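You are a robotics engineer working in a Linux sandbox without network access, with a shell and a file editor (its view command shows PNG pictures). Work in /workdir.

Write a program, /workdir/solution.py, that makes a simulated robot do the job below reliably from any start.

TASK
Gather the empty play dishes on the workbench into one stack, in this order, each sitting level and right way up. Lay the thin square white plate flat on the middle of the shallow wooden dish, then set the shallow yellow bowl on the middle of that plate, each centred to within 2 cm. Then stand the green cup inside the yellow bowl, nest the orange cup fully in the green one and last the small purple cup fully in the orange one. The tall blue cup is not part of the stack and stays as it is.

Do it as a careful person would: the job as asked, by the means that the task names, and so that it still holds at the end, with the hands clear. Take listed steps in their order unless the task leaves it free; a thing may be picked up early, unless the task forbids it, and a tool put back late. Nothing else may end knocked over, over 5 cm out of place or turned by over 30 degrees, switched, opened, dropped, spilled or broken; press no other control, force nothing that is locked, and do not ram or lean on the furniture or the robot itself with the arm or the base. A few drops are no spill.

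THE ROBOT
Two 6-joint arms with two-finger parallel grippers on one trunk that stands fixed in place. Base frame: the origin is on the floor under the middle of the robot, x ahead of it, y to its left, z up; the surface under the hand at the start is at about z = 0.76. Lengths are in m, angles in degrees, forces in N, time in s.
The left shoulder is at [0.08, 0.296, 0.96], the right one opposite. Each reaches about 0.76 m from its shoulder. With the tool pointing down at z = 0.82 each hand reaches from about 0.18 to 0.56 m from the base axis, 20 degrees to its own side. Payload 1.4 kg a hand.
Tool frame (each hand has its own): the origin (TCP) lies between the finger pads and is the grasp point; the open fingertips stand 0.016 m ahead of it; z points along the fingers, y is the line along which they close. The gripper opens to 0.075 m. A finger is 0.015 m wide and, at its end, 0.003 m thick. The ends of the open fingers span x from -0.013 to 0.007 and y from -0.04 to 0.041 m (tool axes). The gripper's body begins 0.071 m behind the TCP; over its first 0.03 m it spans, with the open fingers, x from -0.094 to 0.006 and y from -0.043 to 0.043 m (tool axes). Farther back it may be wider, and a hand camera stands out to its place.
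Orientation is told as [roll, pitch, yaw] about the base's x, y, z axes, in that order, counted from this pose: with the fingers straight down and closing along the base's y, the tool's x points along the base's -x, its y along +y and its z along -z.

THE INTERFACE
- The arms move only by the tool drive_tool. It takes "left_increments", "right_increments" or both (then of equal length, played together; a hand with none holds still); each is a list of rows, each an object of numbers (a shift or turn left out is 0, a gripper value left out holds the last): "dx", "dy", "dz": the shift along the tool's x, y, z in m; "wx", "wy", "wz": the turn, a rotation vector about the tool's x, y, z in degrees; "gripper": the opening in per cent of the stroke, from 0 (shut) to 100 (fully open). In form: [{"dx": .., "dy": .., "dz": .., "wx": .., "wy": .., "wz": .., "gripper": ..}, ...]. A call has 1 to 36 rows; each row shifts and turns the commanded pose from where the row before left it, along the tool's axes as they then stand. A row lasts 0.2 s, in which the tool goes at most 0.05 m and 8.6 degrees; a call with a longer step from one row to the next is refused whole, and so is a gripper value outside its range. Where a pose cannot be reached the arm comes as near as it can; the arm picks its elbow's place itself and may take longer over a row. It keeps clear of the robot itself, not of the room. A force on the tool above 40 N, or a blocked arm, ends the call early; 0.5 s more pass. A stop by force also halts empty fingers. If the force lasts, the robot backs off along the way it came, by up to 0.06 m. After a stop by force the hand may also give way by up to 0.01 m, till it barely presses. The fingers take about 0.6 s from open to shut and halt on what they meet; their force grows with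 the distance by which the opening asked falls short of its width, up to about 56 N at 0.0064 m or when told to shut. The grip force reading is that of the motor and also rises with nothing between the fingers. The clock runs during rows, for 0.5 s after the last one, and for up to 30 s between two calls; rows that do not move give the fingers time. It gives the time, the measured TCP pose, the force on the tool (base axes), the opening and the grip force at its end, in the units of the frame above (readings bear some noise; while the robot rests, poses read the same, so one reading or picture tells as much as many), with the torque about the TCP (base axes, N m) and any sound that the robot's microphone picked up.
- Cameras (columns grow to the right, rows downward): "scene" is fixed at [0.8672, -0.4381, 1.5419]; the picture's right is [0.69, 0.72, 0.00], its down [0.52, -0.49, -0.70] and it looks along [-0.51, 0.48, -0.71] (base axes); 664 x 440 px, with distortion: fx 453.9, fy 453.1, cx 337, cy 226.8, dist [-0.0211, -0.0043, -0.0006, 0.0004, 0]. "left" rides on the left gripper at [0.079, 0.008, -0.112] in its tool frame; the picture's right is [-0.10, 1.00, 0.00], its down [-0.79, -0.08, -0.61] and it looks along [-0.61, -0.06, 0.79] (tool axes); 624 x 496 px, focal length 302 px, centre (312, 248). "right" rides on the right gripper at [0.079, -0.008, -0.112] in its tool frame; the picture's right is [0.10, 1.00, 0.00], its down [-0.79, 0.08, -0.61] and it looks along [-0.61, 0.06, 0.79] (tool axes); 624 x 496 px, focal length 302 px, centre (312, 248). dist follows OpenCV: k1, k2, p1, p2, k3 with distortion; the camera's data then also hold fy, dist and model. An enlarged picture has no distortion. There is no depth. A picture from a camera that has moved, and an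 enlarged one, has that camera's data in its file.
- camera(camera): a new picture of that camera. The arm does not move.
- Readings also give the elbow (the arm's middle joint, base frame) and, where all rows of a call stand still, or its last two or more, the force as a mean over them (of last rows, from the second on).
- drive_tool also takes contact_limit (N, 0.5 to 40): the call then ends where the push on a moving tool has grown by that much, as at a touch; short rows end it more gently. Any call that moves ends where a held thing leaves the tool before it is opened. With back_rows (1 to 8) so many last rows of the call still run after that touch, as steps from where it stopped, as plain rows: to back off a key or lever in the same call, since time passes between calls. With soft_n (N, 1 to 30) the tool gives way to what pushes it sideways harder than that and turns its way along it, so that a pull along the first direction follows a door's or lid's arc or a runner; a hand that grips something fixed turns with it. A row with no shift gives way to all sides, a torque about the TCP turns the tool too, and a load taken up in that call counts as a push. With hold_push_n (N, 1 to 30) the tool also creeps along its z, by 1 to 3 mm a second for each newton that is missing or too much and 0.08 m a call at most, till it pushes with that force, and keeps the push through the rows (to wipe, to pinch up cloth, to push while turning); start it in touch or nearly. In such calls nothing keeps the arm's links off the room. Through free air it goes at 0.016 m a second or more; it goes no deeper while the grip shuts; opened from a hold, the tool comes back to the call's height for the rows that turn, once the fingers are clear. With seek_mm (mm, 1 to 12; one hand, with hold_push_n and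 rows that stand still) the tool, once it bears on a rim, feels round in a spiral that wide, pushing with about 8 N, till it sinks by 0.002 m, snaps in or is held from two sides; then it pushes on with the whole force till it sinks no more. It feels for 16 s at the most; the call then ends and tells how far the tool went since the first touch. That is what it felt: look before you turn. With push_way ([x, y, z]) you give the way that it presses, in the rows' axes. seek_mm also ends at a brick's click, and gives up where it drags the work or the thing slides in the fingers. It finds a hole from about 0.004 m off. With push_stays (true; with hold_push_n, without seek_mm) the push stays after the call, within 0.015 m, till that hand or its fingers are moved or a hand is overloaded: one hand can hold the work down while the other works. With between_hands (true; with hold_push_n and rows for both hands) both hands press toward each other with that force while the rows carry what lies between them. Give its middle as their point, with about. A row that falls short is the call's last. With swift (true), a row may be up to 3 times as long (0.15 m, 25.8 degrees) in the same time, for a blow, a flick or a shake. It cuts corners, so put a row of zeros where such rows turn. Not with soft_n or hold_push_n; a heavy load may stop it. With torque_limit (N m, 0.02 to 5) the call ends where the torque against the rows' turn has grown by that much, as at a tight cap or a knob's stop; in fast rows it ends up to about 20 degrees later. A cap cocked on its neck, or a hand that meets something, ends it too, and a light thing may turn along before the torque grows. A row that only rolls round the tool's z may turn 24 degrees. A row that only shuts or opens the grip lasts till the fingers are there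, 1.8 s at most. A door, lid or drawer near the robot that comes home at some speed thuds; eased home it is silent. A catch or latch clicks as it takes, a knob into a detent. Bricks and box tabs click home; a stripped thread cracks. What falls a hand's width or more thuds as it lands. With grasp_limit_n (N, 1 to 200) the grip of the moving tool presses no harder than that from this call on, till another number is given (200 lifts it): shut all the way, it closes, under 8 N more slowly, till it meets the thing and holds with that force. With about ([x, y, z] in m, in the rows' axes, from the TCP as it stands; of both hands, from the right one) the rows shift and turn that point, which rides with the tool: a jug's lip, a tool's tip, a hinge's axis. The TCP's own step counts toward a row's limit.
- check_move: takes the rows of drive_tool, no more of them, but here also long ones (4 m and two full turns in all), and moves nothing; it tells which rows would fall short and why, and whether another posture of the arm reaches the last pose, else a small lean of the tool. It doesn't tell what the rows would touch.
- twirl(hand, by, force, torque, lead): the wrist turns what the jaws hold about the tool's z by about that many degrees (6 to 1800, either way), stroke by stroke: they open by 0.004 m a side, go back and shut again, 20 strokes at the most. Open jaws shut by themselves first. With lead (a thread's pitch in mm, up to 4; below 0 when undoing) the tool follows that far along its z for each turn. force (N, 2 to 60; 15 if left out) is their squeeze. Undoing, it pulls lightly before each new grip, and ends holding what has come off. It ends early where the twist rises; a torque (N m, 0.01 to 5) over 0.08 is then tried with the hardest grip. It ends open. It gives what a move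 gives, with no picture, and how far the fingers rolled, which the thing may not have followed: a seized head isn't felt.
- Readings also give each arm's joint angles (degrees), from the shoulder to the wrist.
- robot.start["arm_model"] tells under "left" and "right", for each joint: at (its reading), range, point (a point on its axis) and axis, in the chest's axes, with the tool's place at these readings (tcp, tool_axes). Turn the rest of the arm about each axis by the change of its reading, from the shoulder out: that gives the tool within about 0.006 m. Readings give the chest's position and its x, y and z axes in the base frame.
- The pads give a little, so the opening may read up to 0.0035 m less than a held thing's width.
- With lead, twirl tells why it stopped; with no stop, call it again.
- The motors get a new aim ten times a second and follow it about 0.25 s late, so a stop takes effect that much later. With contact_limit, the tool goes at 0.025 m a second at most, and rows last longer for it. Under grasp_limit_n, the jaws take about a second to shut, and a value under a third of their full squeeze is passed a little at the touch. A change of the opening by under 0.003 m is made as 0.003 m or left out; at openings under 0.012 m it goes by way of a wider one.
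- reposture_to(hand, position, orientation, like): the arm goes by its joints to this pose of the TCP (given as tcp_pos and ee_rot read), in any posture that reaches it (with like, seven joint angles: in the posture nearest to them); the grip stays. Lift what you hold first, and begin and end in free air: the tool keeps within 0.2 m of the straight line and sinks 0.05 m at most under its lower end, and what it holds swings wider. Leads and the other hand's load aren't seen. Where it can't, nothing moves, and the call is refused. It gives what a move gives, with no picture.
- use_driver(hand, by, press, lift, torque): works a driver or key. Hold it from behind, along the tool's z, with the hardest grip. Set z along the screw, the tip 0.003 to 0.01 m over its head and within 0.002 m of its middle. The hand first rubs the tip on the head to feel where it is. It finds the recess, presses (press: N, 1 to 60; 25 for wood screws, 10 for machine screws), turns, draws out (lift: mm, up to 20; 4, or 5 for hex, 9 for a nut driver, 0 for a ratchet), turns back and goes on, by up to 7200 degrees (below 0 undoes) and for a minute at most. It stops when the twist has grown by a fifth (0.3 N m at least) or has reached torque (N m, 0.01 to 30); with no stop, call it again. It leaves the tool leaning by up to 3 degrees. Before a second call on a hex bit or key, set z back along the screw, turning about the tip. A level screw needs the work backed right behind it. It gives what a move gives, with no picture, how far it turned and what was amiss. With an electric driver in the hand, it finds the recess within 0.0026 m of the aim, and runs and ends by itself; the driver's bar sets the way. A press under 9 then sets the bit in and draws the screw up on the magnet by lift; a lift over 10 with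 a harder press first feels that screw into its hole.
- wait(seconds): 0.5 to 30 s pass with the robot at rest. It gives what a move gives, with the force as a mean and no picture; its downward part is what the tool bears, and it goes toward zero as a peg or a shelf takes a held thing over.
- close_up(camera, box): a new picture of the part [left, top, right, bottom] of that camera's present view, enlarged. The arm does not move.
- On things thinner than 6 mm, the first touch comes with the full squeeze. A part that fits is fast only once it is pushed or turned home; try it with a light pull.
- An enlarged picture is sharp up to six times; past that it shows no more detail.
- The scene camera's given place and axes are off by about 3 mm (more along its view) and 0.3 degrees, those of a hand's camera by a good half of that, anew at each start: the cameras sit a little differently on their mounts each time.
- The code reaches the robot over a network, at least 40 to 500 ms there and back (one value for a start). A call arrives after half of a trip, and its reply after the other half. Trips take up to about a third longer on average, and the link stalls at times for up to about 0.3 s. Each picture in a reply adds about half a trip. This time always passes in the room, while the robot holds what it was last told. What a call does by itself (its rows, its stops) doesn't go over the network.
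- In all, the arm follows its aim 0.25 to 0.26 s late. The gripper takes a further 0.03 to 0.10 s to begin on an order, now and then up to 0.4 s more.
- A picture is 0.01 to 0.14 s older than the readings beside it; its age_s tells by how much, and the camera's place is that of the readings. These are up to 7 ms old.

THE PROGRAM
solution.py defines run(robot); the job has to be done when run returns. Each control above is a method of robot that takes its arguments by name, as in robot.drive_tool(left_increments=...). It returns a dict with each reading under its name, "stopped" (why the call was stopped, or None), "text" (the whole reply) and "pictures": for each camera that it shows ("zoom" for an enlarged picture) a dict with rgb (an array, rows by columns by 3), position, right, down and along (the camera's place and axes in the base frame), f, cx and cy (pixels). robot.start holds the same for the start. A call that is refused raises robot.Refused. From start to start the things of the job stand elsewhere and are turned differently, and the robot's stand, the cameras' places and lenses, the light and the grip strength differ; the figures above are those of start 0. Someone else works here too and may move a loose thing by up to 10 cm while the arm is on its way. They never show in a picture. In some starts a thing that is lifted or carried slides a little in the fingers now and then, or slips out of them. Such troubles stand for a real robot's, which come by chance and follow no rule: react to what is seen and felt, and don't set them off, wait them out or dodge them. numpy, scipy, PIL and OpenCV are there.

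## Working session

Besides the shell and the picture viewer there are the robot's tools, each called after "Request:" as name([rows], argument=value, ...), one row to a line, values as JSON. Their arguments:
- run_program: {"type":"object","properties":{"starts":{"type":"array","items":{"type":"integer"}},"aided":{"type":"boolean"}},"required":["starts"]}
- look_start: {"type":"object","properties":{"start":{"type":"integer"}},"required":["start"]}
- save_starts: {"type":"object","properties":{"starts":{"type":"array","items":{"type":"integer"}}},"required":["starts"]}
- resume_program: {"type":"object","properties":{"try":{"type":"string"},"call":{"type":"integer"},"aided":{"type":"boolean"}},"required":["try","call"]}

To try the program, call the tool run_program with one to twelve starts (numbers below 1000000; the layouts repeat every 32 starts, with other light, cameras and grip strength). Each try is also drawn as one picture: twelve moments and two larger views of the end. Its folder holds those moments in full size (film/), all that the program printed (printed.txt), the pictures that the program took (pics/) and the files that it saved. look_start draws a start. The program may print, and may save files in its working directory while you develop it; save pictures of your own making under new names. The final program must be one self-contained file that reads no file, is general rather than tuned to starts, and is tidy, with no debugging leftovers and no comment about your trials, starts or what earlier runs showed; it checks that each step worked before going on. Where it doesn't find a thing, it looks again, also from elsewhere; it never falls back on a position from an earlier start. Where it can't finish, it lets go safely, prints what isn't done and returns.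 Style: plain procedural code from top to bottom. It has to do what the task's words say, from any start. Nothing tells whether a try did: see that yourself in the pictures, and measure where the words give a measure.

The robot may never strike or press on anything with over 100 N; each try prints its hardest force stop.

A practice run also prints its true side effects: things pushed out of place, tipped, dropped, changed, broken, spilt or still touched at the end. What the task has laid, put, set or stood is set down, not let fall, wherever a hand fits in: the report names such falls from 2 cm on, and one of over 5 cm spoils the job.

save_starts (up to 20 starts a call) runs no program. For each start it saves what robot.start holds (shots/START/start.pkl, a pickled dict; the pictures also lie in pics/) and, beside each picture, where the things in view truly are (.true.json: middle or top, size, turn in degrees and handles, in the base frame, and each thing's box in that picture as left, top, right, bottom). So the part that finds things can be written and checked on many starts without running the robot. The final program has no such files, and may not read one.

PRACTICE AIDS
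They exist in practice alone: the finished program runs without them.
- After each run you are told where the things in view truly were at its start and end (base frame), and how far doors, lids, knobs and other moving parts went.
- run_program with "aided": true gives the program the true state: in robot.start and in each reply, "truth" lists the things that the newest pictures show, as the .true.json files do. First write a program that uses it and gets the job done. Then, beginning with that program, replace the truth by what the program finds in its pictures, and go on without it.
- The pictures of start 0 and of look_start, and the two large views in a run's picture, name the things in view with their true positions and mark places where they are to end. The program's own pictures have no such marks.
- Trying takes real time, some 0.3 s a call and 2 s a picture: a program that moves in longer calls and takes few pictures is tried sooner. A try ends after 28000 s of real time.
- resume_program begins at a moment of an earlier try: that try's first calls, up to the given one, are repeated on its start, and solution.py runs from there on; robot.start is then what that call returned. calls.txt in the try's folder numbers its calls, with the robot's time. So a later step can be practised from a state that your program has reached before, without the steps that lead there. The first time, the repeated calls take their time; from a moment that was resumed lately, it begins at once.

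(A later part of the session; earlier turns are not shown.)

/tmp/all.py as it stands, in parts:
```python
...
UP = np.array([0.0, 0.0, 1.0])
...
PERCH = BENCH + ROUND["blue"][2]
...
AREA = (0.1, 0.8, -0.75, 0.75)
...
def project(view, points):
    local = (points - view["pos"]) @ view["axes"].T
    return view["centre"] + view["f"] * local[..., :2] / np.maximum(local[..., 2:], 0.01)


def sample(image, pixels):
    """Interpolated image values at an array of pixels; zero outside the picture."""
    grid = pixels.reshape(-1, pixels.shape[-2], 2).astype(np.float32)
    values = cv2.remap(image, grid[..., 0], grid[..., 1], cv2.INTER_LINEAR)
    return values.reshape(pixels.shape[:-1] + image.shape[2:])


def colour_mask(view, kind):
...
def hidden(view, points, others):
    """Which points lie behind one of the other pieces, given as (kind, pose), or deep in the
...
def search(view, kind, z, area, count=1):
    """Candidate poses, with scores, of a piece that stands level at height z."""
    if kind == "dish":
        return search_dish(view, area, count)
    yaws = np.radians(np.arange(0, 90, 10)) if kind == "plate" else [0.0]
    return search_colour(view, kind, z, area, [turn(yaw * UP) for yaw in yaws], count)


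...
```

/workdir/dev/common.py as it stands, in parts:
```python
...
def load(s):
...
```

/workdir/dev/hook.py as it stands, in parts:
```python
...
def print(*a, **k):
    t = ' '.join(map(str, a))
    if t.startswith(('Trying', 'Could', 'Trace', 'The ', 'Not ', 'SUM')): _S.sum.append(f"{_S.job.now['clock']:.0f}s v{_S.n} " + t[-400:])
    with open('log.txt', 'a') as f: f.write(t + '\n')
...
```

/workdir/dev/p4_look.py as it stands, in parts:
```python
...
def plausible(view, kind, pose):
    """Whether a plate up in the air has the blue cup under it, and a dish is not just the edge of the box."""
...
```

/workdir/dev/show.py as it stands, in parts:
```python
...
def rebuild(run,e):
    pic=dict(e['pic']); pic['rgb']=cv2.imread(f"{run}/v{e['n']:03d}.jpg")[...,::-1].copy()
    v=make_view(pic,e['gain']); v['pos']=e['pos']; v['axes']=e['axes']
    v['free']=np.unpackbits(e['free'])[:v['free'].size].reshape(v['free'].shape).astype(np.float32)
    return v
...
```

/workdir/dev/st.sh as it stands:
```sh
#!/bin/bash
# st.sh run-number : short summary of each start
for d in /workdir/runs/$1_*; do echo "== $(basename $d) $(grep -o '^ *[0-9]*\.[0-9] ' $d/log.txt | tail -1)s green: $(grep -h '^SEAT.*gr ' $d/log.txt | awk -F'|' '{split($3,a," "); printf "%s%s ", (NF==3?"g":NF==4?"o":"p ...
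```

```bash
cd /workdir/dev; ./st.sh 050; cat lg.sh lq.sh; sed -n 1,60p show.py; head -60 ../runs/050_start211/log.txt | cut -c1-220
```

```text
== 050_start208  423.3 s green: g5.8/5d g3.0/4d o7.1/7d o2.3/1d p2.0/1d 
pl 8/8mm 0.0/0d | bo 3/2mm 0.0/0d | gr 0/1mm 2.0/1d | or 2/1mm 2.0/1d z0 | pu 1/1mm 2.0/1d z0
== 050_start209  447.4 s green: g3.6/3d o5.8/6d o1.4/1d p1.9/1d 
pl 6/6mm 0.0/0d | bo 5/5mm 0.0/0d | gr 0/1mm 1.9/1d | or 2/2mm 1.9/1d z0 | pu 1/0mm 1.9/1d z0
== 050_start210  548.2 s green: g2.4/1d o2.0/2d o2.0/2d o2.0/2d o2.0/2d o2.0/2d p1.9/2d 
pl 9/9mm 0.0/0d | bo 10/10mm 0.0/0d | gr 0/0mm 1.9/2d | or 1/1mm 1.9/2d z0 | pu 2/1mm 1.9/2d z0
== 050_start211  198.2 s green: 
== 050_start212  419.1 s green: g5.4/5d g6.1/7d g0.4/1d o0.6/1d p0.5/1d 
pl 8/9mm 0.0/0d | bo 4/4mm 0.0/0d | gr 0/0mm 0.5/1d | or 2/2mm 0.5/1d z0 | pu 1/1mm 0.5/1d z-0
== 050_start213  391.3 s green: g0.8/0d o0.9/1d p0.9/1d 
pl 10/9mm 0.0/0d | bo 2/1mm 0.0/0d | gr 0/0mm 0.9/1d | or 1/2mm 0.9/1d z0 | pu 1/0mm 0.9/1d z0
== 050_start214  374.7 s green: g2.9/2d g3.0/2d o3.4/2d p2.8/2d 
pl 11/8mm 0.0/0d | bo 4/2mm 0.0/0d | gr 1/1mm 2.8/2d | or 1/1mm 2.8/2d z0 | pu 1/1mm 2.8/2d z-0
== 050_start215  436.5 s green: g2.7/3d g2.6/3d o6.6/7d o1.3/2d p1.4/2d 
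pl 6/6mm 0.0/0d | bo 3/3mm 0.0/0d | gr 0/0mm 1.4/2d | or 1/1mm 1.4/2d z0 | pu 1/1mm 1.4/2d z0
== 050_start216  412.5 s green: g3.7/3d o4.7/5d o1.6/2d o1.6/2d p2.0/2d 
pl 10/9mm 0.0/0d | bo 3/3mm 0.0/0d | gr 0/0mm 2.0/2d | or 1/2mm 2.0/2d z0 | pu 1/1mm 2.0/2d z0
== 050_start217  312.9 s green: g1.4/1d o1.3/1d p1.3/1d 
pl 9/9mm 0.0/0d | bo 2/3mm 0.0/0d | gr 0/0mm 1.3/1d | or 1/2mm 1.3/1d z0 | pu 1/1mm 1.3/1d z0
== 050_start218  337.2 s green: g2.6/3d o2.0/3d p3.1/3d 
pl 7/8mm 0.0/0d | bo 5/5mm 0.0/0d | gr 1/1mm 3.1/3d | or 1/1mm 3.1/3d z-0 | pu 2/1mm 3.1/3d z-0
== 050_start219  430.9 s green: g3.6/3d o5.8/5d o3.1/3d p2.9/3d 
pl 11/11mm 0.0/0d | bo 2/2mm 0.0/0d | gr 1/0mm 2.9/3d | or 0/1mm 2.9/3d z-0 | pu 2/1mm 2.9/3d z0
#!/bin/bash
# lg.sh run from to  (clock range)
awk -v a=$2 -v b=$3 '$1 ~ /^[0-9]+\.[0-9]$/ {t=$1+0} t>=a && t<=b' /workdir/runs/$1*/log.txt | grep -v 'still_ther\|pick_out' | sed 's/  */ /g; s/\[ /[/g; s/ \]/]/g; s/ gf [0-9.]*//' | cut -c1-175
#!/bin/bash
/workdir/dev/lg.sh "$@" | awk '{k=$1 $2 $3; if (k!=p || $1 !~ /^v/) print; p=k}'
import sys,pickle,glob
for f in ('p1_head','p2_vision'): exec(open(f'/workdir/dev/{f}.py').read())
def rebuild(run,e):
    pic=dict(e['pic']); pic['rgb']=cv2.imread(f"{run}/v{e['n']:03d}.jpg")[...,::-1].copy()
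    v=make_view(pic,e['gain']); v['pos']=e['pos']; v['axes']=e['axes']
    v['free']=np.unpackbits(e['free'])[:v['free'].size].reshape(v['free'].shape).astype(np.float32)
    return v
def draw(v,k,pose,img,others=(),col=None):
    try: P,N,W,w,s=outline(v,k,pose,others)
    except Exception: return
    for (x,y),ww in zip(project(v,P),W):
        cv2.circle(img,(int(x*16),int(y*16)),10,col or ((255,0,255) if ww else (0,255,255)),-1,cv2.LINE_AA,4)
def canvas(v,n):
    img=(np.clip(v['image'],0,1)**0.8*255).astype(np.uint8).copy()
    cs,_=cv2.findContours((v['free']<0.5).astype(np.uint8),cv2.RETR_LIST,cv2.CHAIN_APPROX_SIMPLE); cv2.drawContours(img,cs,-1,(255,60,60),1)
    cv2.putText(img,str(n),(5,25),0,0.8,(255,255,255),2); return img
def save(tiles,name='/tmp/a.png',cols=3):
    H=max(t.shape[0] for t in tiles); W=max(t.shape[1] for t in tiles)
    tiles=[np.pad(t,((0,H-t.shape[0]),(0,W-t.shape[1]),(0,0))) for t in tiles]
    cols=min(cols,len(tiles)); tiles+=[tiles[0]*0]*(-len(tiles)%cols)
    cv2.imwrite(name,np.vstack([np.hstack(tiles[i:i+cols]) for i in range(0,len(tiles),cols)])[...,::-1])
if __name__=='__main__':
    run=glob.glob(f'/workdir/runs/{sys.argv[1]}*')[0]; log=pickle.load(open(run+'/fits.pkl','rb')); tiles=[]
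    for n in map(int,sys.argv[2:]):
        es=[e for e in log if e['n']==n]
        if not es:
            img=cv2.imread(f"{run}/v{n:03d}.jpg")[...,::-1].copy(); cv2.putText(img,str(n),(5,25),0,0.8,(255,255,255),2); tiles.append(img); continue
        v=rebuild(run,es[0]); img=canvas(v,n)
        for k in set(e['kind'] for e in es):
            e=max([e for e in es if e['kind']==k],key=lambda e:e['result'][1]); draw(v,k,e['result'][0],img,e['others'])
        tiles.append(img)
    save(tiles)
   6.3 park:travel l rows 28 at [ 284.5  526.4 1070.3] miss [-1.9  0.   1.5] F [ 0.6 -0.8 -1.2] open 75.0 gf 0.0 q [45  0 85 70  1  0] 
  10.9 park:travel r rows 19 at [ 287.2 -524.1 1069.5] miss [0.8 2.3 0.7] F [ 0.4  0.8 -2.3] open 75.0 gf 0.0 q [-45   0  85  70   0   0] 
  v002 pick_out   plate  a 0.62 s 1.00 dp [-3.3 -0.2 -0.1] dr [ 0.1 -0.  -0.1] | true [ 550. -300.  862.] tilt 0 err [ 114.7 -294.2   -0.1]
  v003 pick_out   dish   a 0.92 s 1.00 dp [1.5 1.8 1.9] dr [-0.4  0.1 -0.8] | true [525.   4. 766.] tilt 0 err [4.5 1.8 1.4]
  v001 still_ther plate  a 0.65 s 1.00 dp [3.9 0.1 0. ] dr [-0.  -0.   0.1] | true [ 550. -300.  862.] tilt 0 err [ 118.7 -294.1    0. ]
  v001 still_ther plate  a 0.66 s 1.00 dp [ 1.1  1.  -0. ] dr [-0.  -0.   0.1] | true [ 550. -300.  862.] tilt 0 err [ 118.8 -294.2   -0. ]
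  v005 pick_out   bowl   a 0.83 s 1.00 dp [2.9 0.5 2. ] dr [-0.3 -0.  -1.5] | true [538. 164. 781.] tilt 0 err [4.9 2.6 1.5]
  v006 pick_out   green  a 0.91 s 1.00 dp [-2.8 -0.7  0.2] dr [ 0.5 -0.2 -0.1] | true [393. 215. 790.] tilt 0 err [4.1 2.  0.2]
  v007 pick_out   orange a 0.99 s 1.00 dp [-1.6 -1.3  0.3] dr [ 0.1 -0.1 -6.4] | true [386. -33. 788.] tilt 0 err [4.4 1.6 0.3]
  v008 pick_out   purple a 0.68 s 1.00 dp [1.3 2.9 0.8] dr [-0.2  0.1 -5.8] | true [357.  79. 786.] tilt 0 err [4.3 2.  0.8]
  v009 pick_out   purple a 0.22 s 1.00 dp [ 8.9  0.9 -0. ] dr [ 0.  -0.   2.1] | true [357.  79. 786.] tilt 0 err [-20.1 -16.1  -0. ]
  v010 pick_out   purple a 0.14 s 1.00 dp [-4.  -0.8  0. ] dr [-0.   0.  27.4] | true [357.  79. 786.] tilt 0 err [ -5.  -37.8   0. ]
  v011 pick_out   purple a 0.10 s 1.00 dp [-3.4 -1.9  0. ] dr [ 0.   0.  32.3] | true [357.  79. 786.] tilt 0 err [-24.4  17.1   0. ]
  26.8 take_plate:travel r rows 35 at [ 580.6 -537.8  973.9] miss [-2.8 -4.7 -3.1] F [-0.1 -0.8  2.2] open 75.0 gf 0.0 q [-28  32 119 -54  -2  90] 
  v012 sight      plate  a 0.39 s 1.00 dp [-0.5 -2.3  3.1] dr [ 1.  -2.9 -3.7] | true [ 550. -300.  862.] tilt 0 err [ 118.3 -296.5    3.1]
  v012 sight      plate  a 0.62 s 0.85 dp [-4.1 -8.2 20.1] dr [-1.6 -2.2 -0.5] | true [ 550. -300.  862.] tilt 0 err [ 114.7 -302.3   20.1]
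  v012 sight      plate  a 0.48 s 0.98 dp [-11.8  -4.7 -32. ] dr [-0.   4.2  0.4] | true [ 550. -300.  862.] tilt 0 err [ 107.2 -298.9  -32. ]
  v012 sight      plate  a 0.36 s 0.97 dp [ 4.2 21.1  6.2] dr [-2.4  3.3 -1.3] | true [ 550. -300.  862.] tilt 0 err [ 123.1 -273.     6.2]
  v012 sight      plate  a 0.63 s 0.85 dp [-4.2 -8.1 20.2] dr [-1.5 -2.1 -0.3] | true [ 550. -300.  862.] tilt 0 err [ 114.5 -302.2   20.2]
     error right [  7.4   5.1 -15.5] [1.5 2.1 0.3]
  30.6 take_plate:reach r rows 10 at [ 582.8 -532.5  884.2] miss [-0.7  0.6 -2.8] F [-3.1  0.9  3.6] open 75.0 gf 0.1 q [-29  47 120 -73  -1  90] 
  v013 sight      plate  a 0.25 s 1.00 dp [ 0.  -0.1  1.7] dr [0.  0.2 0. ] | true [ 550. -300.  862.] tilt 0 err [ 118.8 -294.3    1.7]
Trying again: the plate is not where it was.
  32.2 back_off:drive r rows 2 at [ 583.8 -533.8  888.1] miss [ 0.3 -0.7  1.1] F [-0.7  0.3 -2.1] open 75.0 gf 0.1 q [-29  47 120 -74  -2  90] 
  40.1 park:travel r rows 36 at [ 356.  -562.5 1032.9] miss [ 69.6 -36.1 -35.9] F [ 1.   0.3 -1.8] open 75.0 gf 0.0 q [-44   4  89  50   1  11] 
  42.2 park:travel r rows 7 at [ 287.5 -524.8 1070.2] miss [1.1 1.6 1.4] F [ 1.3  0.1 -1.4] open 75.0 gf 0.1 q [-47  -2  84  70   1  -1] 
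  v015 still_ther dish   a 0.90 s 1.00 dp [-0.  -0.6  0.5] dr [-0.5  0.1 -0.1] | true [525.   4. 766.] tilt 0 err [4.4 1.2 0. ]
  v015 still_ther dish   a 0.90 s 1.00 dp [1.  0.4 0.5] dr [-0.5  0.1 -0.9] | true [525.   4. 766.] tilt 0 err [4.4 1.2 0. ]
  v014 still_ther plate  a 0.66 s 1.00 dp [0.1 0.1 0. ] dr [-0. -0.  0.] | true [ 550. -300.  862.] tilt 0 err [ 118.9 -294.1    0. ]
  v014 still_ther plate  a 0.66 s 1.00 dp [ 1.  1. -0.] dr [-0.  -0.   0.1] | true [ 550. -300.  862.] tilt 0 err [ 118.8 -294.1   -0. ]
  v014 still_ther bowl   a 0.97 s 1.00 dp [ 0.  -0.1  0. ] dr [-0.  -0.  14.1] | true [538. 164. 781.] tilt 0 err [ 4.9  2.3 -0.5]
  v014 still_ther bowl   a 0.96 s 1.00 dp [1.1 0.8 0. ] dr [-0.  -0.  -0.6] | true [538. 164. 781.] tilt 0 err [ 5.   2.3 -0.5]
  v014 still_ther green  a 0.96 s 1.00 dp [-0.2 -0.1 -0. ] dr [ 0.  -0.  16.8] | true [393. 215. 790.] tilt 0 err [ 4.   2.2 -0. ]
  v014 still_ther green  a 0.96 s 1.00 dp [-3.1  0.9 -0. ] dr [ 0.  -0.  16.7] | true [393. 215. 790.] tilt 0 err [ 4.1  2.1 -0. ]
  v014 still_ther orange a 0.90 s 1.00 dp [-0.5  0.2 -0. ] dr [ 0.  -0.   0.3] | true [386. -33. 788.] tilt 0 err [ 3.9  1.8 -0. ]
  v014 still_ther orange a 0.87 s 1.00 dp [-3.3 -2.6 -0. ] dr [ 0.  -0.  15.3] | true [386. -33. 788.] tilt 0 err [ 4.2  2.1 -0. ]
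  v014 still_ther purple a 0.90 s 1.00 dp [ 0.1 -0.5 -0. ] dr [ 0.  -0.  15.2] | true [357.  79. 786.] tilt 0 err [ 4.4  1.3 -0. ]
  v014 still_ther purple a 0.90 s 1.00 dp [ 1.3  0.7 -0. ] dr [ 0.  -0.   0.1] | true [357.  79. 786.] tilt 0 err [ 4.6  1.6 -0. ]
  52.9 take_plate:travel r rows 35 at [ 582.2 -533.8  974.8] miss [-1.3 -0.8 -2.2] F [-0.2 -0.6  3.4] open 75.0 gf 0.1 q [-29  30 120 -56  -1  90] 
  v016 sight      plate  a 0.63 s 1.00 dp [ 3.5 -2.4 -0.3] dr [-2.5 -2.3 -3.4] | true [ 550. -300.  862.] tilt 0 err [ 122.2 -296.4   -0.3]
  v016 sight      plate  a 0.66 s 1.00 dp [ 4.8 -5.5 -1.4] dr [-1.9 -2.7 -2.6] | true [ 550. -300.  862.] tilt 0 err [ 123.6 -299.6   -1.4]
  v016 sight      plate  a 0.56 s 1.00 dp [-4.5 13.9  6.7] dr [-2.2  0.9 -2.8] | true [ 550. -300.  862.] tilt 0 err [ 114.3 -280.1    6.7]
  v016 sight      plate  a 0.45 s 1.00 dp [  5.4   6.1 -14.8] dr [ 0.7 -1.6 -0.1] | true [ 550. -300.  862.] tilt 0 err [ 124.2 -288.1  -14.8]
  v016 sight      plate  a 0.66 s 1.00 dp [ 5.7 -7.6 -2.2] dr [-1.6 -3.1 -2.2] | true [ 550. -300.  862.] tilt 0 err [ 124.4 -301.6   -2.2]
     error right [ 5.6  5.9 -6.8] [3.  5.2 2.5]
  57.6 take_plate:reach r rows 14 at [ 583.1 -531.6  886.2] miss [-0.3  1.4 -0.7] F [-4.3  1.9  4.9] open 75.0 gf 0.1 q [-28  51 119 -80  -5  90] 
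  v017 sight      plate  a 0.19 s 1.00 dp [-0.  -0.  -1.6] dr [0.  0.2 0. ] | true [ 550. -300.  862.] tilt 0 err [ 118.8 -294.2   -1.6]
Trying again: the plate is not where it was.
  59.1 back_off:drive r rows 2 at [ 583.7 -532.8  886.2] miss [ 0.3  0.2 -0.7] F [-2.3  0.9  3. ] open 75.0 gf 0.1 q [-28  51 119 -80  -5  90] 
  67.1 park:travel r rows 36 at [ 355.6 -565.4 1032.5] miss [ 69.3 -39.1 -36.2] F [ 0.8  0.3 -3.1] open 75.0 gf 0.1 q [-45   2  96  43   1  13] 
  69.2 park:travel r rows 7 at [ 285.5 -526.2 1067.6] miss [-0.8  0.1 -1.1] F [ 0.2 -0.8 -0.4] open 75.0 gf 0.0 q [-48  -6  92  63   2   1] 
  v019 still_ther dish   a 0.89 s 1.00 dp [-0.1 -0.   0.5] dr [-0.4  0.1  0. ] | true [525.   4. 766.] tilt 0 err [4.4 1.2 0. ]
  v019 still_ther dish   a 0.89 s 1.00 dp [0.9 1.  0.5] dr [-0.4  0.1 -0.9] | true [525.   4. 766.] tilt 0 err [4.4 1.2 0. ]
  v018 still_ther plate  a 0.66 s 1.00 dp [0.1 0.1 0. ] dr [-0. -0.  0.] | true [ 550. -300.  862.] tilt 0 err [ 118.9 -294.1    0. ]
  v018 still_ther plate  a 0.66 s 1.00 dp [ 1.  1. -0.] dr [-0.  -0.   0.1] | true [ 550. -300.  862.] tilt 0 err [ 118.8 -294.1   -0. ]
  v018 still_ther bowl   a 0.96 s 1.00 dp [ 0.1 -0.   0. ] dr [-0. -0.  5.] | true [538. 164. 781.] tilt 0 err [ 5.   2.3 -0.5]
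  v018 still_ther bowl   a 0.96 s 1.00 dp [1.1 0.9 0. ] dr [-0.  -0.  -0.8] | true [538. 164. 781.] tilt 0 err [ 5.   2.3 -0.5]
  v018 still_ther green  a 0.96 s 1.00 dp [-0.  0. -0.] dr [ 0.  -0.   1.6] | true [393. 215. 790.] tilt 0 err [ 4.   2.2 -0. ]
  v018 still_ther green  a 0.95 s 1.00 dp [ 1.  -2.9 -0. ] dr [ 0.  -0.  16.9] | true [393. 215. 790.] tilt 0 err [ 4.   2.2 -0. ]
  v018 still_ther orange a 0.89 s 1.00 dp [ 0.5  0.1 -0. ] dr [ 0.  -0.   7.1] | true [386. -33. 788.] tilt 0 err [ 4.5  1.9 -0. ]
```

```bash
cd /workdir/dev; python3 show.py 050_start211 1 2 12
```

```text
(no output)
```

View /tmp/a.png

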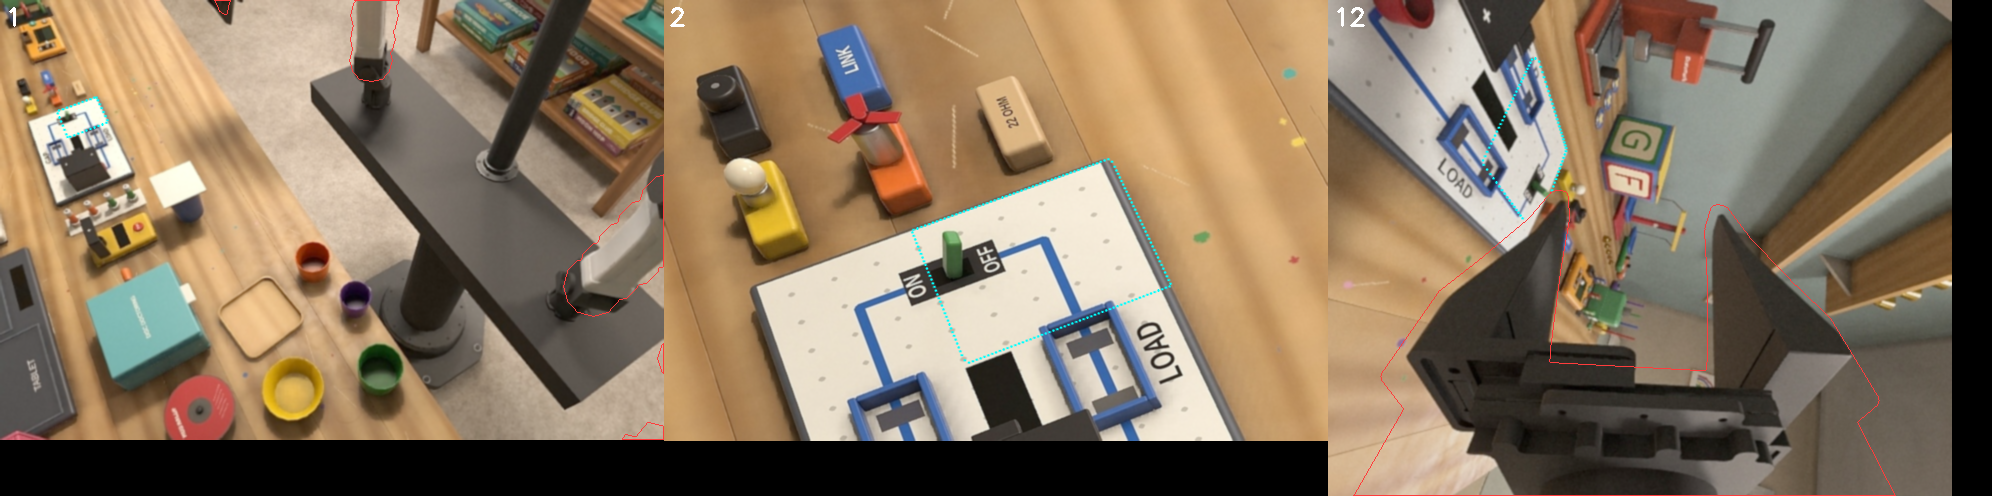

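```bash
cd /workdir/dev; cat > t32.py <<'E'
import sys,pickle,glob
exec(open('/workdir/dev/show.py').read().split("if __name__")[0])
exec(open('p3_arm.py').read()); exec(open('p4_look.py').read())
np.set_printoptions(precision=3,suppress=True,linewidth=200)
run='/workdir/runs/050_start211'; log=pickle.load(open(run+'/fits.pkl','rb'))
e=[e for e in log if e['n']==1][0]; v=rebuild(run,e); print('gain',e['gain'])
for pose,s in search(v,'plate',PERCH,AREA,6):
    axis = pose[0] - np.linspace(0.01, 0.09, 17)[:, None] * UP
    axis = axis[~hidden(v, axis, [("plate", pose)])]
    print(pose[0],round(s,2),plausible(v,'plate',pose),len(axis),sample(colour_mask(v, "blue"), project(v, axis[None])).mean())
    if np.linalg.norm(pose[0][:2]-[.55,-.3])<.03: print(sample(v['hsv'],project(v,axis[None]))[0], sample(v['hsv'],project(v,pose[0][None,None])))
E
python3 t32.py; cat bench.py | head -70; ls ../shots | wc -l
```

```text
gain [1.    1.019 1.009]
[ 0.552 -0.298  0.86 ] 0.95 False 7 0.29101562
[[320.216   0.131   0.188]
 [273.599   0.159   0.196]
 [257.845   0.171   0.197]
 [247.044   0.173   0.199]
 [241.347   0.196   0.206]
 [245.003   0.204   0.207]
 [248.02    0.198   0.207]] [[[60.028  0.097  0.998]]]
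[ 0.732 -0.594  0.86 ] 0.61 False 11 0.0
[ 0.668 -0.594  0.86 ] 0.61 False 11 0.24733664
[ 0.732 -0.482  0.86 ] 0.55 False 10 0.0
[ 0.124 -0.318  0.86 ] 0.53 False 7 0.0
import sys,pickle,glob,os,time
from multiprocessing import Pool
exec(open('/workdir/dev/show.py').read().split("if __name__")[0])
np.set_printoptions(precision=1,suppress=True,linewidth=200)
cv2.setNumThreads(1)
best=lambda L:max(L,key=lambda x:x['result'][1])
def cases(pats):
    out=[]
    for run in sorted(sum((glob.glob(f'/workdir/runs/{a}*') for a in pats),[])):
        try: log=pickle.load(open(run+'/fits.pkl','rb'))
        except Exception: continue
        for n in sorted({e['n'] for e in log if e['by']=='check_hold'}):
            h=[e for e in log if e['n']==n and e['by']=='check_hold']; s=[e for e in log if e['n']==n and e['by']=='sight']
            if not s or not h[0]['T'] or s[0]['kind'] not in h[0]['T']: continue
            H,S=best(h),best(s)
            if H['result'][1]<0.5 or S['result'][1]<0.45: continue
            out.append((run,n,dict(H,prior=h[0]['prior']),S))
    return out
def centre(k,pose): return placed(pose,corners(k)[:,2].max()/2*UP)
def score(v,H,S,h,s):
    est=centre(H['kind'],h)-centre(S['kind'],s); tr=np.array(H['T'][H['kind']]['centre'])-H['T'][S['kind']]['centre']
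    ray=unit(centre(H['kind'],h)-v['pos']); e=(est-tr)*1000
    return [e@unit(ray*[1,1,0]),e@unit(np.cross(UP,ray)),e[2],-ray[2],np.hypot(*tr[:2])*1000]
def report(C,res,name):
    res=np.array(res); line=name
    for k in ('bowl','green','orange','purple'):
        m=np.array([c[2]['kind']==k for c in C])&(res[:,4]<25); r=res[m]; hz=np.hypot(r[:,0],r[:,1])
        if not m.any(): continue
        if r.shape[1]>5: k+=f' a{r[:,5].mean()*100:.1f}/{r[:,6].mean()*100:.1f}'
        line+=f"\n  {k:6s} n{m.sum()} along {r[:,0].mean():.1f}+-{r[:,0].std():.1f} across {r[:,1].std():.1f} z {r[:,2].mean():.1f}+-{r[:,2].std():.1f} | horiz 90% {np.percentile(hz,90):.1f} max {np.sort(hz)[-3:]}"
    print(line)
if __name__=='__main__':
    C=cases(['022','027','028','031','032','038','039']); pickle.dump(C,open('/tmp/cases.pkl','wb'))
    report(C,[score(dict(pos=H['pos']),H,S,H['result'][0],S['result'][0]) for _,_,H,S in C],'logged')
92Traceback (most recent call last):
  File "/workdir/dev/t32.py", line 10, in <module>
    print(pose[0],round(s,2),plausible(v,'plate',pose),len(axis),sample(colour_mask(v, "blue"), project(v, axis[None])).mean())
                                                                 ~~~~~~^^^^^^^^^^^^^^^^^^^^^^^^^^^^^^^^^^^^^^^^^^^^^^^^
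  File "<string>", line 33, in sample
ValueError: cannot reshape array of size 0 into shape (0,2)
```

```bash
cd /workdir/dev; ls ../shots | tr '\n' ' '; ls ../shots/200 ../shots/200/pics; grep -l "start.pkl" *.py; nproc; python3 -c "
import json;d=json.load(open('/workdir/shots/200/pics/000_scene.true.json'));print(type(d)); print(str(d)[:600])"
```

```text
0 1 10 100 101 102 103 104 105 106 107 11 12 13 14 15 16 17 18 19 2 20 200 201 202 203 204 205 206 207 208 209 21 210 211 212 213 214 215 216 217 218 219 22 220 221 222 223 224 225 226 227 228 229 23 230 231 232 233 234 235 236 237 238 239 24 240 241 242 243 244 245 246 247 248 249 25 250 251 26 27 28 29 3 30 31 4 5 6 7 8 9 ../shots/200:
pics
start.pkl

../shots/200/pics:
000_left.json
000_left.png
000_left.true.json
000_right.json
000_right.png
000_right.true.json
000_scene.json
000_scene.png
000_scene.true.json
common.py
2
<class 'dict'>
{'time_s': 0.0, 'things': [{'name': 'art tile', 'centre': [0.6, -0.2, 0.862], 'size': [0.09, 0.09, 0.004], 'yaw': 90.0, 'tilt': 0, 'foot_top_z': [0.86, 0.864], 'box': [186, 144, 226, 165]}, {'name': 'coin dish', 'centre': [0.534, 0.059, 0.766], 'size': [0.13, 0.13, 0.012], 'yaw': 13.0, 'tilt': 0, 'foot_top_z': [0.76, 0.772], 'box': [220, 214, 289, 261]}, {'name': 'bubble trough', 'centre': [0.598, 0.389, 0.781], 'size': [0.106, 0.103, 0.041], 'yaw': -162.0, 'tilt': 0, 'foot_top_z': [0.76, 0.801], 'box': [220, 318, 284, 376]}, {'name': 'big nesting cup', 'centre': [0.442, 0.508, 0.79], 'size': 
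```

```bash
cd /workdir/dev; ./lq.sh 050_start210 300 330; echo; ./lq.sh 050_start213 95 135
```

```text
 301.1 pinch_vessel:reach l rows 5 at [405.6 227.6 816.6] miss [-0.5 -1. -0.1] F [0.9 -0.1 0.3] open 30.2 q [3 31 107 46 -14 -86] 
 v050 sight purple a 0.93 s 0.86 dp [0.1 -0.4 0.] dr [0. 0.2 -1.] | true [377. 240. 786.] tilt 0 err [1.9 -7.2 0.]
 error left [-0.5 -8.1 -2.3] [1.9 0.2 -2.2]
 303.6 pinch_vessel:grip l rows 5 at [403.8 227.4 815.1] miss [-2.4 -1.2 -1.6] F [-2.5 0.2 1.] open 5.7 q [3 31 108 46 -14 -86] 
 305.3 take_vessel:drive l rows 5 at [405.5 228.5 840.5] miss [1.7 1.1 0.4] F [0. -1. -2.6] open 5.7 q [3 28 105 51 -14 -86] 
 v051 check_hold purple a 0.94 s 0.62 dp [-0.9 0.4 0.2] dr [0. -0.6 -1.1] | true [378. 240. 811.] tilt 1 err [1.2 -5.4 0.5]
 313.8 stack_vessel:travel l rows 36 at [373.9 159.6 881.] miss [-15. 65.2 -30.2] F [0.9 0.5 -1.] open 5.7 q [-33 28 95 61 11 45] 
 317.3 stack_vessel:travel l rows 14 at [388.2 94.4 911.6] miss [-0.7 -0. 0.4] F [3. -3.5 0.8] open 5.7 q [-42 18 102 53 11 94] 
 v052 check_hold purple a 0.79 s 0.64 dp [0.7 2.6 -1.4] dr [2.6 0.2 -1.5] | true [407. 85. 882.] tilt 2 err [-3.8 -12.6 -0.4]
 v052 sight green a 0.80 s 0.73 dp [-5.3 -7.7 2.2] dr [-0.2 -0.5 -1.9] | true [472. 16. 807.] tilt 2 err [-4. -12.7 2.7]
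 error left [6.1 -0.8 -3.1] [2. 0.9 -2.2]
 323.1 stack_vessel:travel l rows 11 at [452.4 37.5 914.4] miss [-0.6 -0.5 -1.8] F [-0.2 0.5 2.4] open 5.7 q [-47 34 82 54 22 92] 
 v053 check_hold purple a 0.93 s 0.60 dp [1.6 -1.2 0.9] dr [-2.6 -2.5 1.3] | true [470. 22. 888.] tilt 12 err [0.9 -11.2 -11.5]
 v053 sight orange a 0.39 s 0.29 dp [-0.5 -1.3 0.1] dr [0.1 -0.1 1.] | true [471. 16. 809.] tilt 2 err [1.1 -6.2 0.5]
Trying again: the orange is not where it was.
 325.4 back_off:grip l rows 3 at [452.3 37.5 914.2] miss [-0.7 -0.5 -2.] F [-0.5 1.5 1.7] open 5.7 q [-47 34 82 54 22 92] 
 326.5 back_off:drive l rows 2 at [452.3 37.5 914.2] miss [-0.1 0. -0.2] F [0. 0.9 1.7] open 5.7 q [-47 34 81 54 22 92] 

 102.8 pinch_vessel:travel l rows 31 at [485.6 229.2 872.6] miss [1.3 -2.1 3.] F [0.7 0.1 1.1] open 29.6 q [-19 33 88 47 14 34] 
 v018 sight bowl a 0.97 s 0.94 dp [2.1 2.2 -0.3] dr [0.9 -1.1 0.2] | true [542. 268. 781.] tilt 0 err [5.7 8.7 -0.8]
 error left [10. 6.7 -2.4] [1.1 1.1 -0.]
 106.0 pinch_vessel:reach l rows 5 at [503.6 246.8 826.1] miss [-1.1 -0.1 -1.] F [0.9 -0.4 0.9] open 29.6 q [-17 39 89 38 15 37] 
 v019 sight bowl a 0.96 s 0.91 dp [0.7 2.9 -0.4] dr [-0.1 0. -0.5] | true [542. 268. 781.] tilt 0 err [4.7 9.8 -0.9]
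 error left [9.3 3.7 -2.1] [1.2 1.1 -0.]
 108.3 pinch_vessel:reach l rows 5 at [504.1 247.1 799.] miss [-0.6 0.2 -0.1] F [0. -1. 0.7] open 29.6 q [-17 42 92 33 16 37] 
 v020 sight bowl a 0.97 s 0.90 dp [0.1 -0.1 -0.] dr [-0.1 0. 0.] | true [542. 268. 781.] tilt 0 err [4.2 6.8 -0.5]
 error left [9.1 3.8 -2.1] [1.3 1.1 -0.]
 111.2 pinch_vessel:grip l rows 5 at [505.2 249.4 800.2] miss [0.5 2.5 1.1] F [-0.6 -0.6 2.] open 3.9 q [-17 42 92 32 16 37] 
 113.0 take_vessel:drive l rows 5 at [504.1 249.4 823.4] miss [-1.1 0. -1.8] F [0.9 1. -2.9] open 3.8 q [-17 40 90 37 16 37] 
 v021 check_hold bowl a 0.98 s 0.81 dp [-4. 6.1 0.] dr [0.6 1.4 5.6] | true [536. 274. 803.] tilt 2 err [5.2 6.9 0.3]
 115.8 stack_vessel:travel l rows 31 at [507.2 233.4 873.8] miss [1.5 160.1 -23.7] F [-2.4 0.6 -0.7] open 0.0 q [-18 33 90 41 15 43] clock: 115.8 left_tcp_pos: [0.4981, 0.2296
Trying again: the left arm was stopped: stopped in row 7 (left hand): the held thing left the tool; the commanded pose is now the measured one.
 119.7 back_off:grip l rows 3 at [507.3 233.4 873.9] miss [1.6 160.1 -23.6] F [-2.1 0.4 0.5] open 0.0 q [-18 33 89 41 15 43] 
 126.6 park:travel l rows 31 at [284.9 524.1 1068.4] miss [-1.4 -2.3 -0.4] F [0.7 -0.8 -1.6] open 0.0 q [46 -2 86 71 -1 0] 
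SEAT pl 10/10mm 0.0/0d
```

```bash
cd /workdir/dev; ./lg.sh 050_start210 323 324; ./lq.sh 050_start210 355 548 | grep -v 'park\|SEAT\|measure\|error'; python3 show.py 050_start210 52 53 58 63 68 73
```

```text
 323.1 stack_vessel:travel l rows 11 at [452.4 37.5 914.4] miss [-0.6 -0.5 -1.8] F [-0.2 0.5 2.4] open 5.7 q [-47 34 82 54 22 92] 
 v053 check_hold purple a 0.93 s 0.60 dp [1.6 -1.2 0.9] dr [-2.6 -2.5 1.3] | true [470. 22. 888.] tilt 12 err [0.9 -11.2 -11.5]
 v053 check_hold purple a 0.83 s 0.58 dp [-0. 0. 0.1] dr [-0.1 0. -0.] | true [470. 22. 888.] tilt 12 err [0.4 -11.1 -12.3]
 v053 sight orange a 0.39 s 0.29 dp [-0.5 -1.3 0.1] dr [0.1 -0.1 1.] | true [471. 16. 809.] tilt 2 err [1.1 -6.2 0.5]
Trying again: the orange is not where it was.
 355.4 stack_vessel:travel l rows 36 at [351.9 185.9 887.7] miss [-23.1 96.3 -64.6] F [2.5 -0.9 -1.1] open 5.7 q [-22 41 78 83 2 -3] 
 362.7 stack_vessel:travel l rows 33 at [374.5 89.3 952.] miss [-0.5 -0.3 -0.3] F [0.8 -1.4 -0.1] open 5.7 q [-51 15 100 58 23 89] 
 v056 check_hold purple a 0.85 s 0.64 dp [1.3 -0.7 -0.6] dr [-0.8 -1.2 2.] | true [392. 75. 924.] tilt 13 err [-0.2 -11.3 -12.4]
 v056 sight green a 0.81 s 0.70 dp [-4.9 -1.3 2.4] dr [-0.5 2. 0.7] | true [472. 16. 807.] tilt 2 err [-2.2 -6.2 2.9]
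 368.2 stack_vessel:travel l rows 11 at [456.1 36.7 917.3] miss [0.9 -0.2 -0.1] F [-3.8 3.3 0.6] open 5.7 q [-46 37 74 61 21 94] 
 v057 check_hold purple a 0.90 s 0.60 dp [0.8 -0. -0.8] dr [0.2 -0.9 1.1] | true [470. 20. 893.] tilt 12 err [2.7 -8.7 -16.5]
 v057 sight orange a 0.82 s 0.40 dp [4.6 3.8 1.] dr [-0.5 0.5 -1.4] | true [471. 16. 809.] tilt 2 err [6.4 -0.6 1.5]
 370.3 stack_vessel:reach l rows 3 at [453.8 36.6 911.6] miss [-1.4 -0.3 0.1] F [2.7 -4.3 -0.9] open 5.7 q [-45 37 75 60 20 95] 
 v058 check_hold purple a 0.90 s 0.60 dp [1. -0.4 -1.2] dr [0.3 -0.9 -6.] | true [473. 24. 887.] tilt 11 err [-2.4 -13.1 -16.7]
 v058 sight orange a 0.04 s 0.34 dp [0. 0.8 -0.] dr [-0.1 0. -0.2] | true [471. 16. 809.] tilt 2 err [1.6 -3.9 0.5]
Trying again: the orange is not where it was.
 372.5 back_off:grip l rows 3 at [453.8 36.7 911.6] miss [-1.4 -0.2 0.1] F [2.1 -3.4 -0.5] open 5.7 q [-45 37 75 60 20 95] 
 373.6 back_off:drive l rows 2 at [455.6 36.6 917.9] miss [-0.5 -0.1 0.6] F [-1.3 0.3 -1.8] open 5.7 q [-45 37 74 61 20 95] 
 381.5 stand_by:travel l rows 36 at [523.2 131.5 930.7] miss [119.4 -95.9 55.5] F [-8.3 2.1 -4.6] open 5.7 q [-20 57 28 82 3 2] 
 389.4 stand_by:travel l rows 36 at [410.7 224.1 988.1] miss [6.9 -3.3 112.9] F [0.7 -0.6 0.5] open 5.5 q [6 25 79 85 -24 -76] 
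 392.2 stand_by:travel l rows 10 at [405.5 227.6 875.2] miss [1.7 0.2 0.] F [0.3 -0.3 1.] open 5.5 q [3 25 100 60 -14 -86] 
 402.9 stack_vessel:travel l rows 36 at [352. 187.4 872.2] miss [-26. 97.7 -50.4] F [-2.9 1.9 0.4] open 5.5 q [-18 44 75 84 -1 -8] 
 410.8 stack_vessel:travel l rows 36 at [378.3 97.6 919.5] miss [0.3 7.9 -3.1] F [2.5 -2. -1.5] open 5.5 q [-47 19 101 56 21 86] 
 412.1 stack_vessel:travel l rows 3 at [377.4 90.7 921.3] miss [-0.6 1. -1.3] F [1.4 -2.3 -0.5] open 5.5 q [-48 18 102 55 21 90] 
 v061 check_hold purple a 0.87 s 0.64 dp [1.5 -1.2 -1.3] dr [-0.9 -1.3 0.3] | true [400. 82. 898.] tilt 12 err [-4.5 -16.9 -18.2]
 v061 sight green a 0.86 s 0.68 dp [-4.3 -3.7 -2.3] dr [0.1 -0.1 -0.4] | true [472. 16. 807.] tilt 2 err [-2.8 -8.9 -1.8]
 416.7 stack_vessel:travel l rows 12 at [454.4 36.8 918.2] miss [0.1 0.1 0.6] F [-0.7 -0.4 1.1] open 5.5 q [-46 38 73 63 20 92] 
 v062 check_hold purple a 0.89 s 0.60 dp [0.8 -0.1 -1.4] dr [0.4 -1. 1.] | true [470. 21. 892.] tilt 12 err [1.9 -9.5 -15.4]
 v062 sight orange a 0.72 s 0.39 dp [4.3 3.6 1.] dr [-0.7 0.6 8.7] | true [471. 16. 809.] tilt 2 err [6.1 -1. 1.5]
 418.9 stack_vessel:reach l rows 3 at [454.7 35.2 912.5] miss [0.2 -1.4 0.7] F [-0.8 1.2 0.9] open 5.5 q [-45 38 73 61 20 93] 
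 420.0 stack_vessel:reach l rows 2 at [454.9 35.4 912.3] miss [0.4 -1.2 0.5] F [2.6 -4. 0.3] open 5.5 q [-45 38 73 61 20 93] 
 v063 check_hold purple a 0.86 s 0.65 dp [2.2 -0.7 -1.3] dr [-0.2 -2.1 3.] | true [476. 23. 887.] tilt 11 err [-2.7 -13.4 -16.3]
 v063 sight orange a 0.17 s 0.35 dp [-0.1 0.8 -0.] dr [-0.1 -0. 0.5] | true [471. 16. 809.] tilt 2 err [1.4 -3.9 0.5]
Trying again: the orange is not where it was.
 422.2 back_off:grip l rows 3 at [454.9 35.5 912.3] miss [0.4 -1.1 0.5] F [1. -1.7 -0.4] open 5.5 q [-45 38 73 61 20 93] 
 423.3 back_off:drive l rows 2 at [453. 37.7 914.4] miss [-1.4 0.9 -3.8] F [-0.3 -1. -2.3] open 5.5 q [-45 38 73 63 20 93] 
 431.3 stand_by:travel l rows 36 at [517.9 134.7 935.1] miss [114.1 -92.7 59.9] F [2.4 -1.5 0.4] open 5.5 q [-19 56 29 83 1 -1] 
 439.2 stand_by:travel l rows 36 at [404.9 227.7 992.3] miss [1.1 0.3 117.1] F [5.3 1. 0.4] open 5.5 q [7 23 81 85 -25 -80] 
 441.6 stand_by:travel l rows 8 at [406.1 228.6 876.5] miss [2.3 1.2 1.3] F [1. 0.9 2.1] open 5.5 q [3 25 100 60 -15 -85] 
 452.3 stack_vessel:travel l rows 36 at [366.2 175.3 893.5] miss [-2.6 88.4 -89.3] F [-0.2 0.4 -3.8] open 5.5 q [-21 42 71 85 0 -2] 
 459.9 stack_vessel:travel l rows 34 at [367.5 86.3 982.3] miss [-1.3 -0.6 -0.5] F [2.1 -1.8 -0.3] open 5.5 q [-49 14 93 67 20 90] 
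 v066 check_hold purple a 0.79 s 0.62 dp [0.7 -0.6 -2.4] dr [0.3 -0.2 -1.] | true [390. 77. 958.] tilt 12 err [-5.2 -17.1 -18.4]
 v066 sight green a 0.77 s 0.64 dp [-6. -1.6 5.3] dr [1. 0.9 3.8] | true [472. 16. 807.] tilt 2 err [-3.9 -7.3 5.8]
 465.5 stack_vessel:travel l rows 12 at [455.5 35.9 919.9] miss [0.5 -1.4 1.9] F [0. 0.1 1.9] open 5.5 q [-46 38 70 65 20 95] 
 v067 check_hold purple a 0.86 s 0.66 dp [2. -0.9 -2.] dr [-0.6 -2.1 16.9] | true [472. 19. 903.] tilt 13 err [1.3 -9.6 -25.6]
 v067 sight orange a 0.67 s 0.38 dp [3.8 3.5 0.1] dr [-0.5 0.5 -2.9] | true [471. 16. 809.] tilt 2 err [5.7 -0.9 0.6]
 467.8 stack_vessel:reach l rows 3 at [454.7 38.2 908.6] miss [-0.3 0.8 -3.4] F [-1.2 0.3 1.2] open 5.5 q [-44 38 72 64 19 96] 
 468.9 stack_vessel:reach l rows 2 at [454.2 36.9 912.4] miss [-0.8 -0.5 0.4] F [3. -2.9 -1.1] open 5.5 q [-45 38 71 64 19 95] 
 v068 check_hold purple a 0.91 s 0.63 dp [1.7 -1.6 -2.1] dr [-1.2 -1.8 0.8] | true [477. 26. 894.] tilt 11 err [-5.2 -15.8 -24.3]
 v068 sight orange a 0.00 s 0.32 dp [0. 0. 0.] dr [0. 0. 0.] | true [471. 16. 809.] tilt 2 err [1.6 -4.7 0.5]
Trying again: the orange is not where it was.
 471.0 back_off:grip l rows 3 at [454.2 36.9 912.6] miss [-0.8 -0.5 0.6] F [2.1 -2.7 0.2] open 5.5 q [-45 38 71 64 19 95] 
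 472.3 back_off:drive l rows 2 at [455.4 36.2 920.] miss [-0.1 0.3 0.1] F [-2.4 3.4 -3.] open 5.5 q [-45 38 70 65 19 96] 
 480.3 stand_by:travel l rows 36 at [514. 143.1 933.2] miss [110.3 -84.3 58.1] F [7. -1.5 1.5] open 5.5 q [-18 55 30 83 -1 -5] 
 488.2 stand_by:travel l rows 36 at [417.5 230.1 939.1] miss [13.8 2.7 64.] F [4.2 1.9 0.2] open 5.5 q [5 23 88 73 -19 -83] 
 489.9 stand_by:travel l rows 5 at [404. 227.6 874.1] miss [0.3 0.2 -1.] F [-5.6 0.9 -0.6] open 5.5 q [3 26 98 63 -14 -86] 
 500.8 stack_vessel:travel l rows 36 at [422.1 166.9 903.5] miss [27.7 95.3 -19.7] F [-6. 2.1 -2.2] open 5.5 q [-16 46 56 86 -4 -13] 
 508.7 stack_vessel:travel l rows 36 at [390.5 126.8 933.3] miss [-3.9 55.2 10.1] F [4.4 -3.6 1.1] open 5.5 q [-40 33 75 80 18 58] 
 511.4 stack_vessel:travel l rows 10 at [395.4 71. 920.3] miss [1. -0.6 -2.9] F [-1.7 2.3 -0.8] open 5.5 q [-47 24 91 60 19 91] 
 v071 check_hold purple a 0.77 s 0.66 dp [1.8 -1.4 -3.6] dr [-0.6 -1.2 0.5] | true [420. 62. 903.] tilt 13 err [-6.4 -17.2 -27.2]
 v071 sight green a 0.91 s 0.54 dp [-4.6 0.1 -3.7] dr [2.9 -0.6 -1.6] | true [472. 16. 807.] tilt 2 err [-3.4 -6.5 -3.2]
 517.5 stack_vessel:travel l rows 14 at [457.4 34.9 909.7] miss [0. 0.1 2.2] F [4.2 -4.2 1.] open 5.3 q [-41 42 62 71 5 96] 
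 v072 check_hold purple a 0.74 s 0.64 dp [-1.3 1.4 0.3] dr [1.9 1.5 3.6] | true [468. 13. 888.] tilt 5 err [3.3 -0.7 -7.9]
 v072 sight orange a 0.90 s 0.49 dp [3.8 1.4 -3.4] dr [-0.8 0.9 19.9] | true [471. 16. 809.] tilt 2 err [5.6 -3.3 -2.9]
 521.2 stack_vessel:reach l rows 5 at [456.8 33.6 907.] miss [0.6 0.3 1.2] F [-4.3 4.8 -2.] open 5.3 q [-43 46 58 74 11 96] 
 v073 check_hold purple a 0.84 s 0.70 dp [1.4 -0.3 0.3] dr [-0.5 -1.9 0.4] | true [476. 19. 882.] tilt 9 err [-3.6 -7.4 -9.]
 v073 sight orange a 0.97 s 0.38 dp [-2.2 -1.5 -1.] dr [0.2 -0.3 2.4] | true [471. 16. 809.] tilt 2 err [-0.8 -6.3 -0.5]
 524.4 stack_vessel:reach l rows 3 at [456.6 32.9 898.6] miss [0.2 -0.4 -1.2] F [4.5 -4.4 0.6] open 5.3 q [-44 46 61 72 13 95] 
 525.5 enter_cup:drive l rows 2 at [455.9 32.7 898.4] miss [-0.5 -0.6 0.6] F [1.4 -0.5 -1.1] open 5.3 q [-44 46 61 72 12 95] 
 526.8 enter_cup:drive l rows 3 at [455.9 32.4 895.4] miss [-0.5 -0.9 1.6] F [4.2 -3.5 -0.4] open 5.3 q [-44 45 62 71 12 95] 
 528.3 enter_cup:drive l rows 4 at [456.5 34.5 887.6] miss [0.1 1.2 -1.2] F [-3.2 2.3 -0.2] open 5.3 q [-43 46 63 70 12 95] 
 v074 check_hold purple a 0.82 s 0.65 dp [1.9 5.3 2.4] dr [6.9 -2.6 1.5] | true [472. 17. 861.] tilt 10 err [0.3 -1.8 -5.7]
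 v074 sight orange a 0.87 s 0.38 dp [0. 2.3 -2.1] dr [-0.4 0.2 0.3] | true [471. 16. 809.] tilt 2 err [1.7 -2.3 -1.6]
 532.7 sink_into_cup:drive l rows 9 at [458.1 34.1 870.5] miss [0.9 -0.4 -0.7] F [3.8 -5. -1.] open 5.3 q [-41 43 71 61 5 96] 
 534.2 sink_into_cup:drive l rows 4 at [456.1 35.5 857.2] miss [-1.4 1.1 -4.] F [-3. 2.4 -0.6] open 5.3 q [-40 43 74 58 4 97] 
 535.3 sink_into_cup:let_go l rows 2 at [456.1 35.4 857.3] miss [-1.4 1. -3.9] F [-1.5 0.9 0.] open 5.5 q [-40 43 74 58 4 97] 
 536.6 sink_into_cup:let_go l rows 2 at [455.9 35.5 858.] miss [-1.6 1.1 -3.2] F [-1.2 0.6 0.1] open 29.5 q [-40 43 74 59 4 97] 
 538.5 sink_into_cup:let_go l rows 6 at [456.1 35.1 901.5] miss [0.2 -0.4 3.5] F [0.3 0. -1.9] open 29.5 q [-40 41 67 67 4 97] 
```

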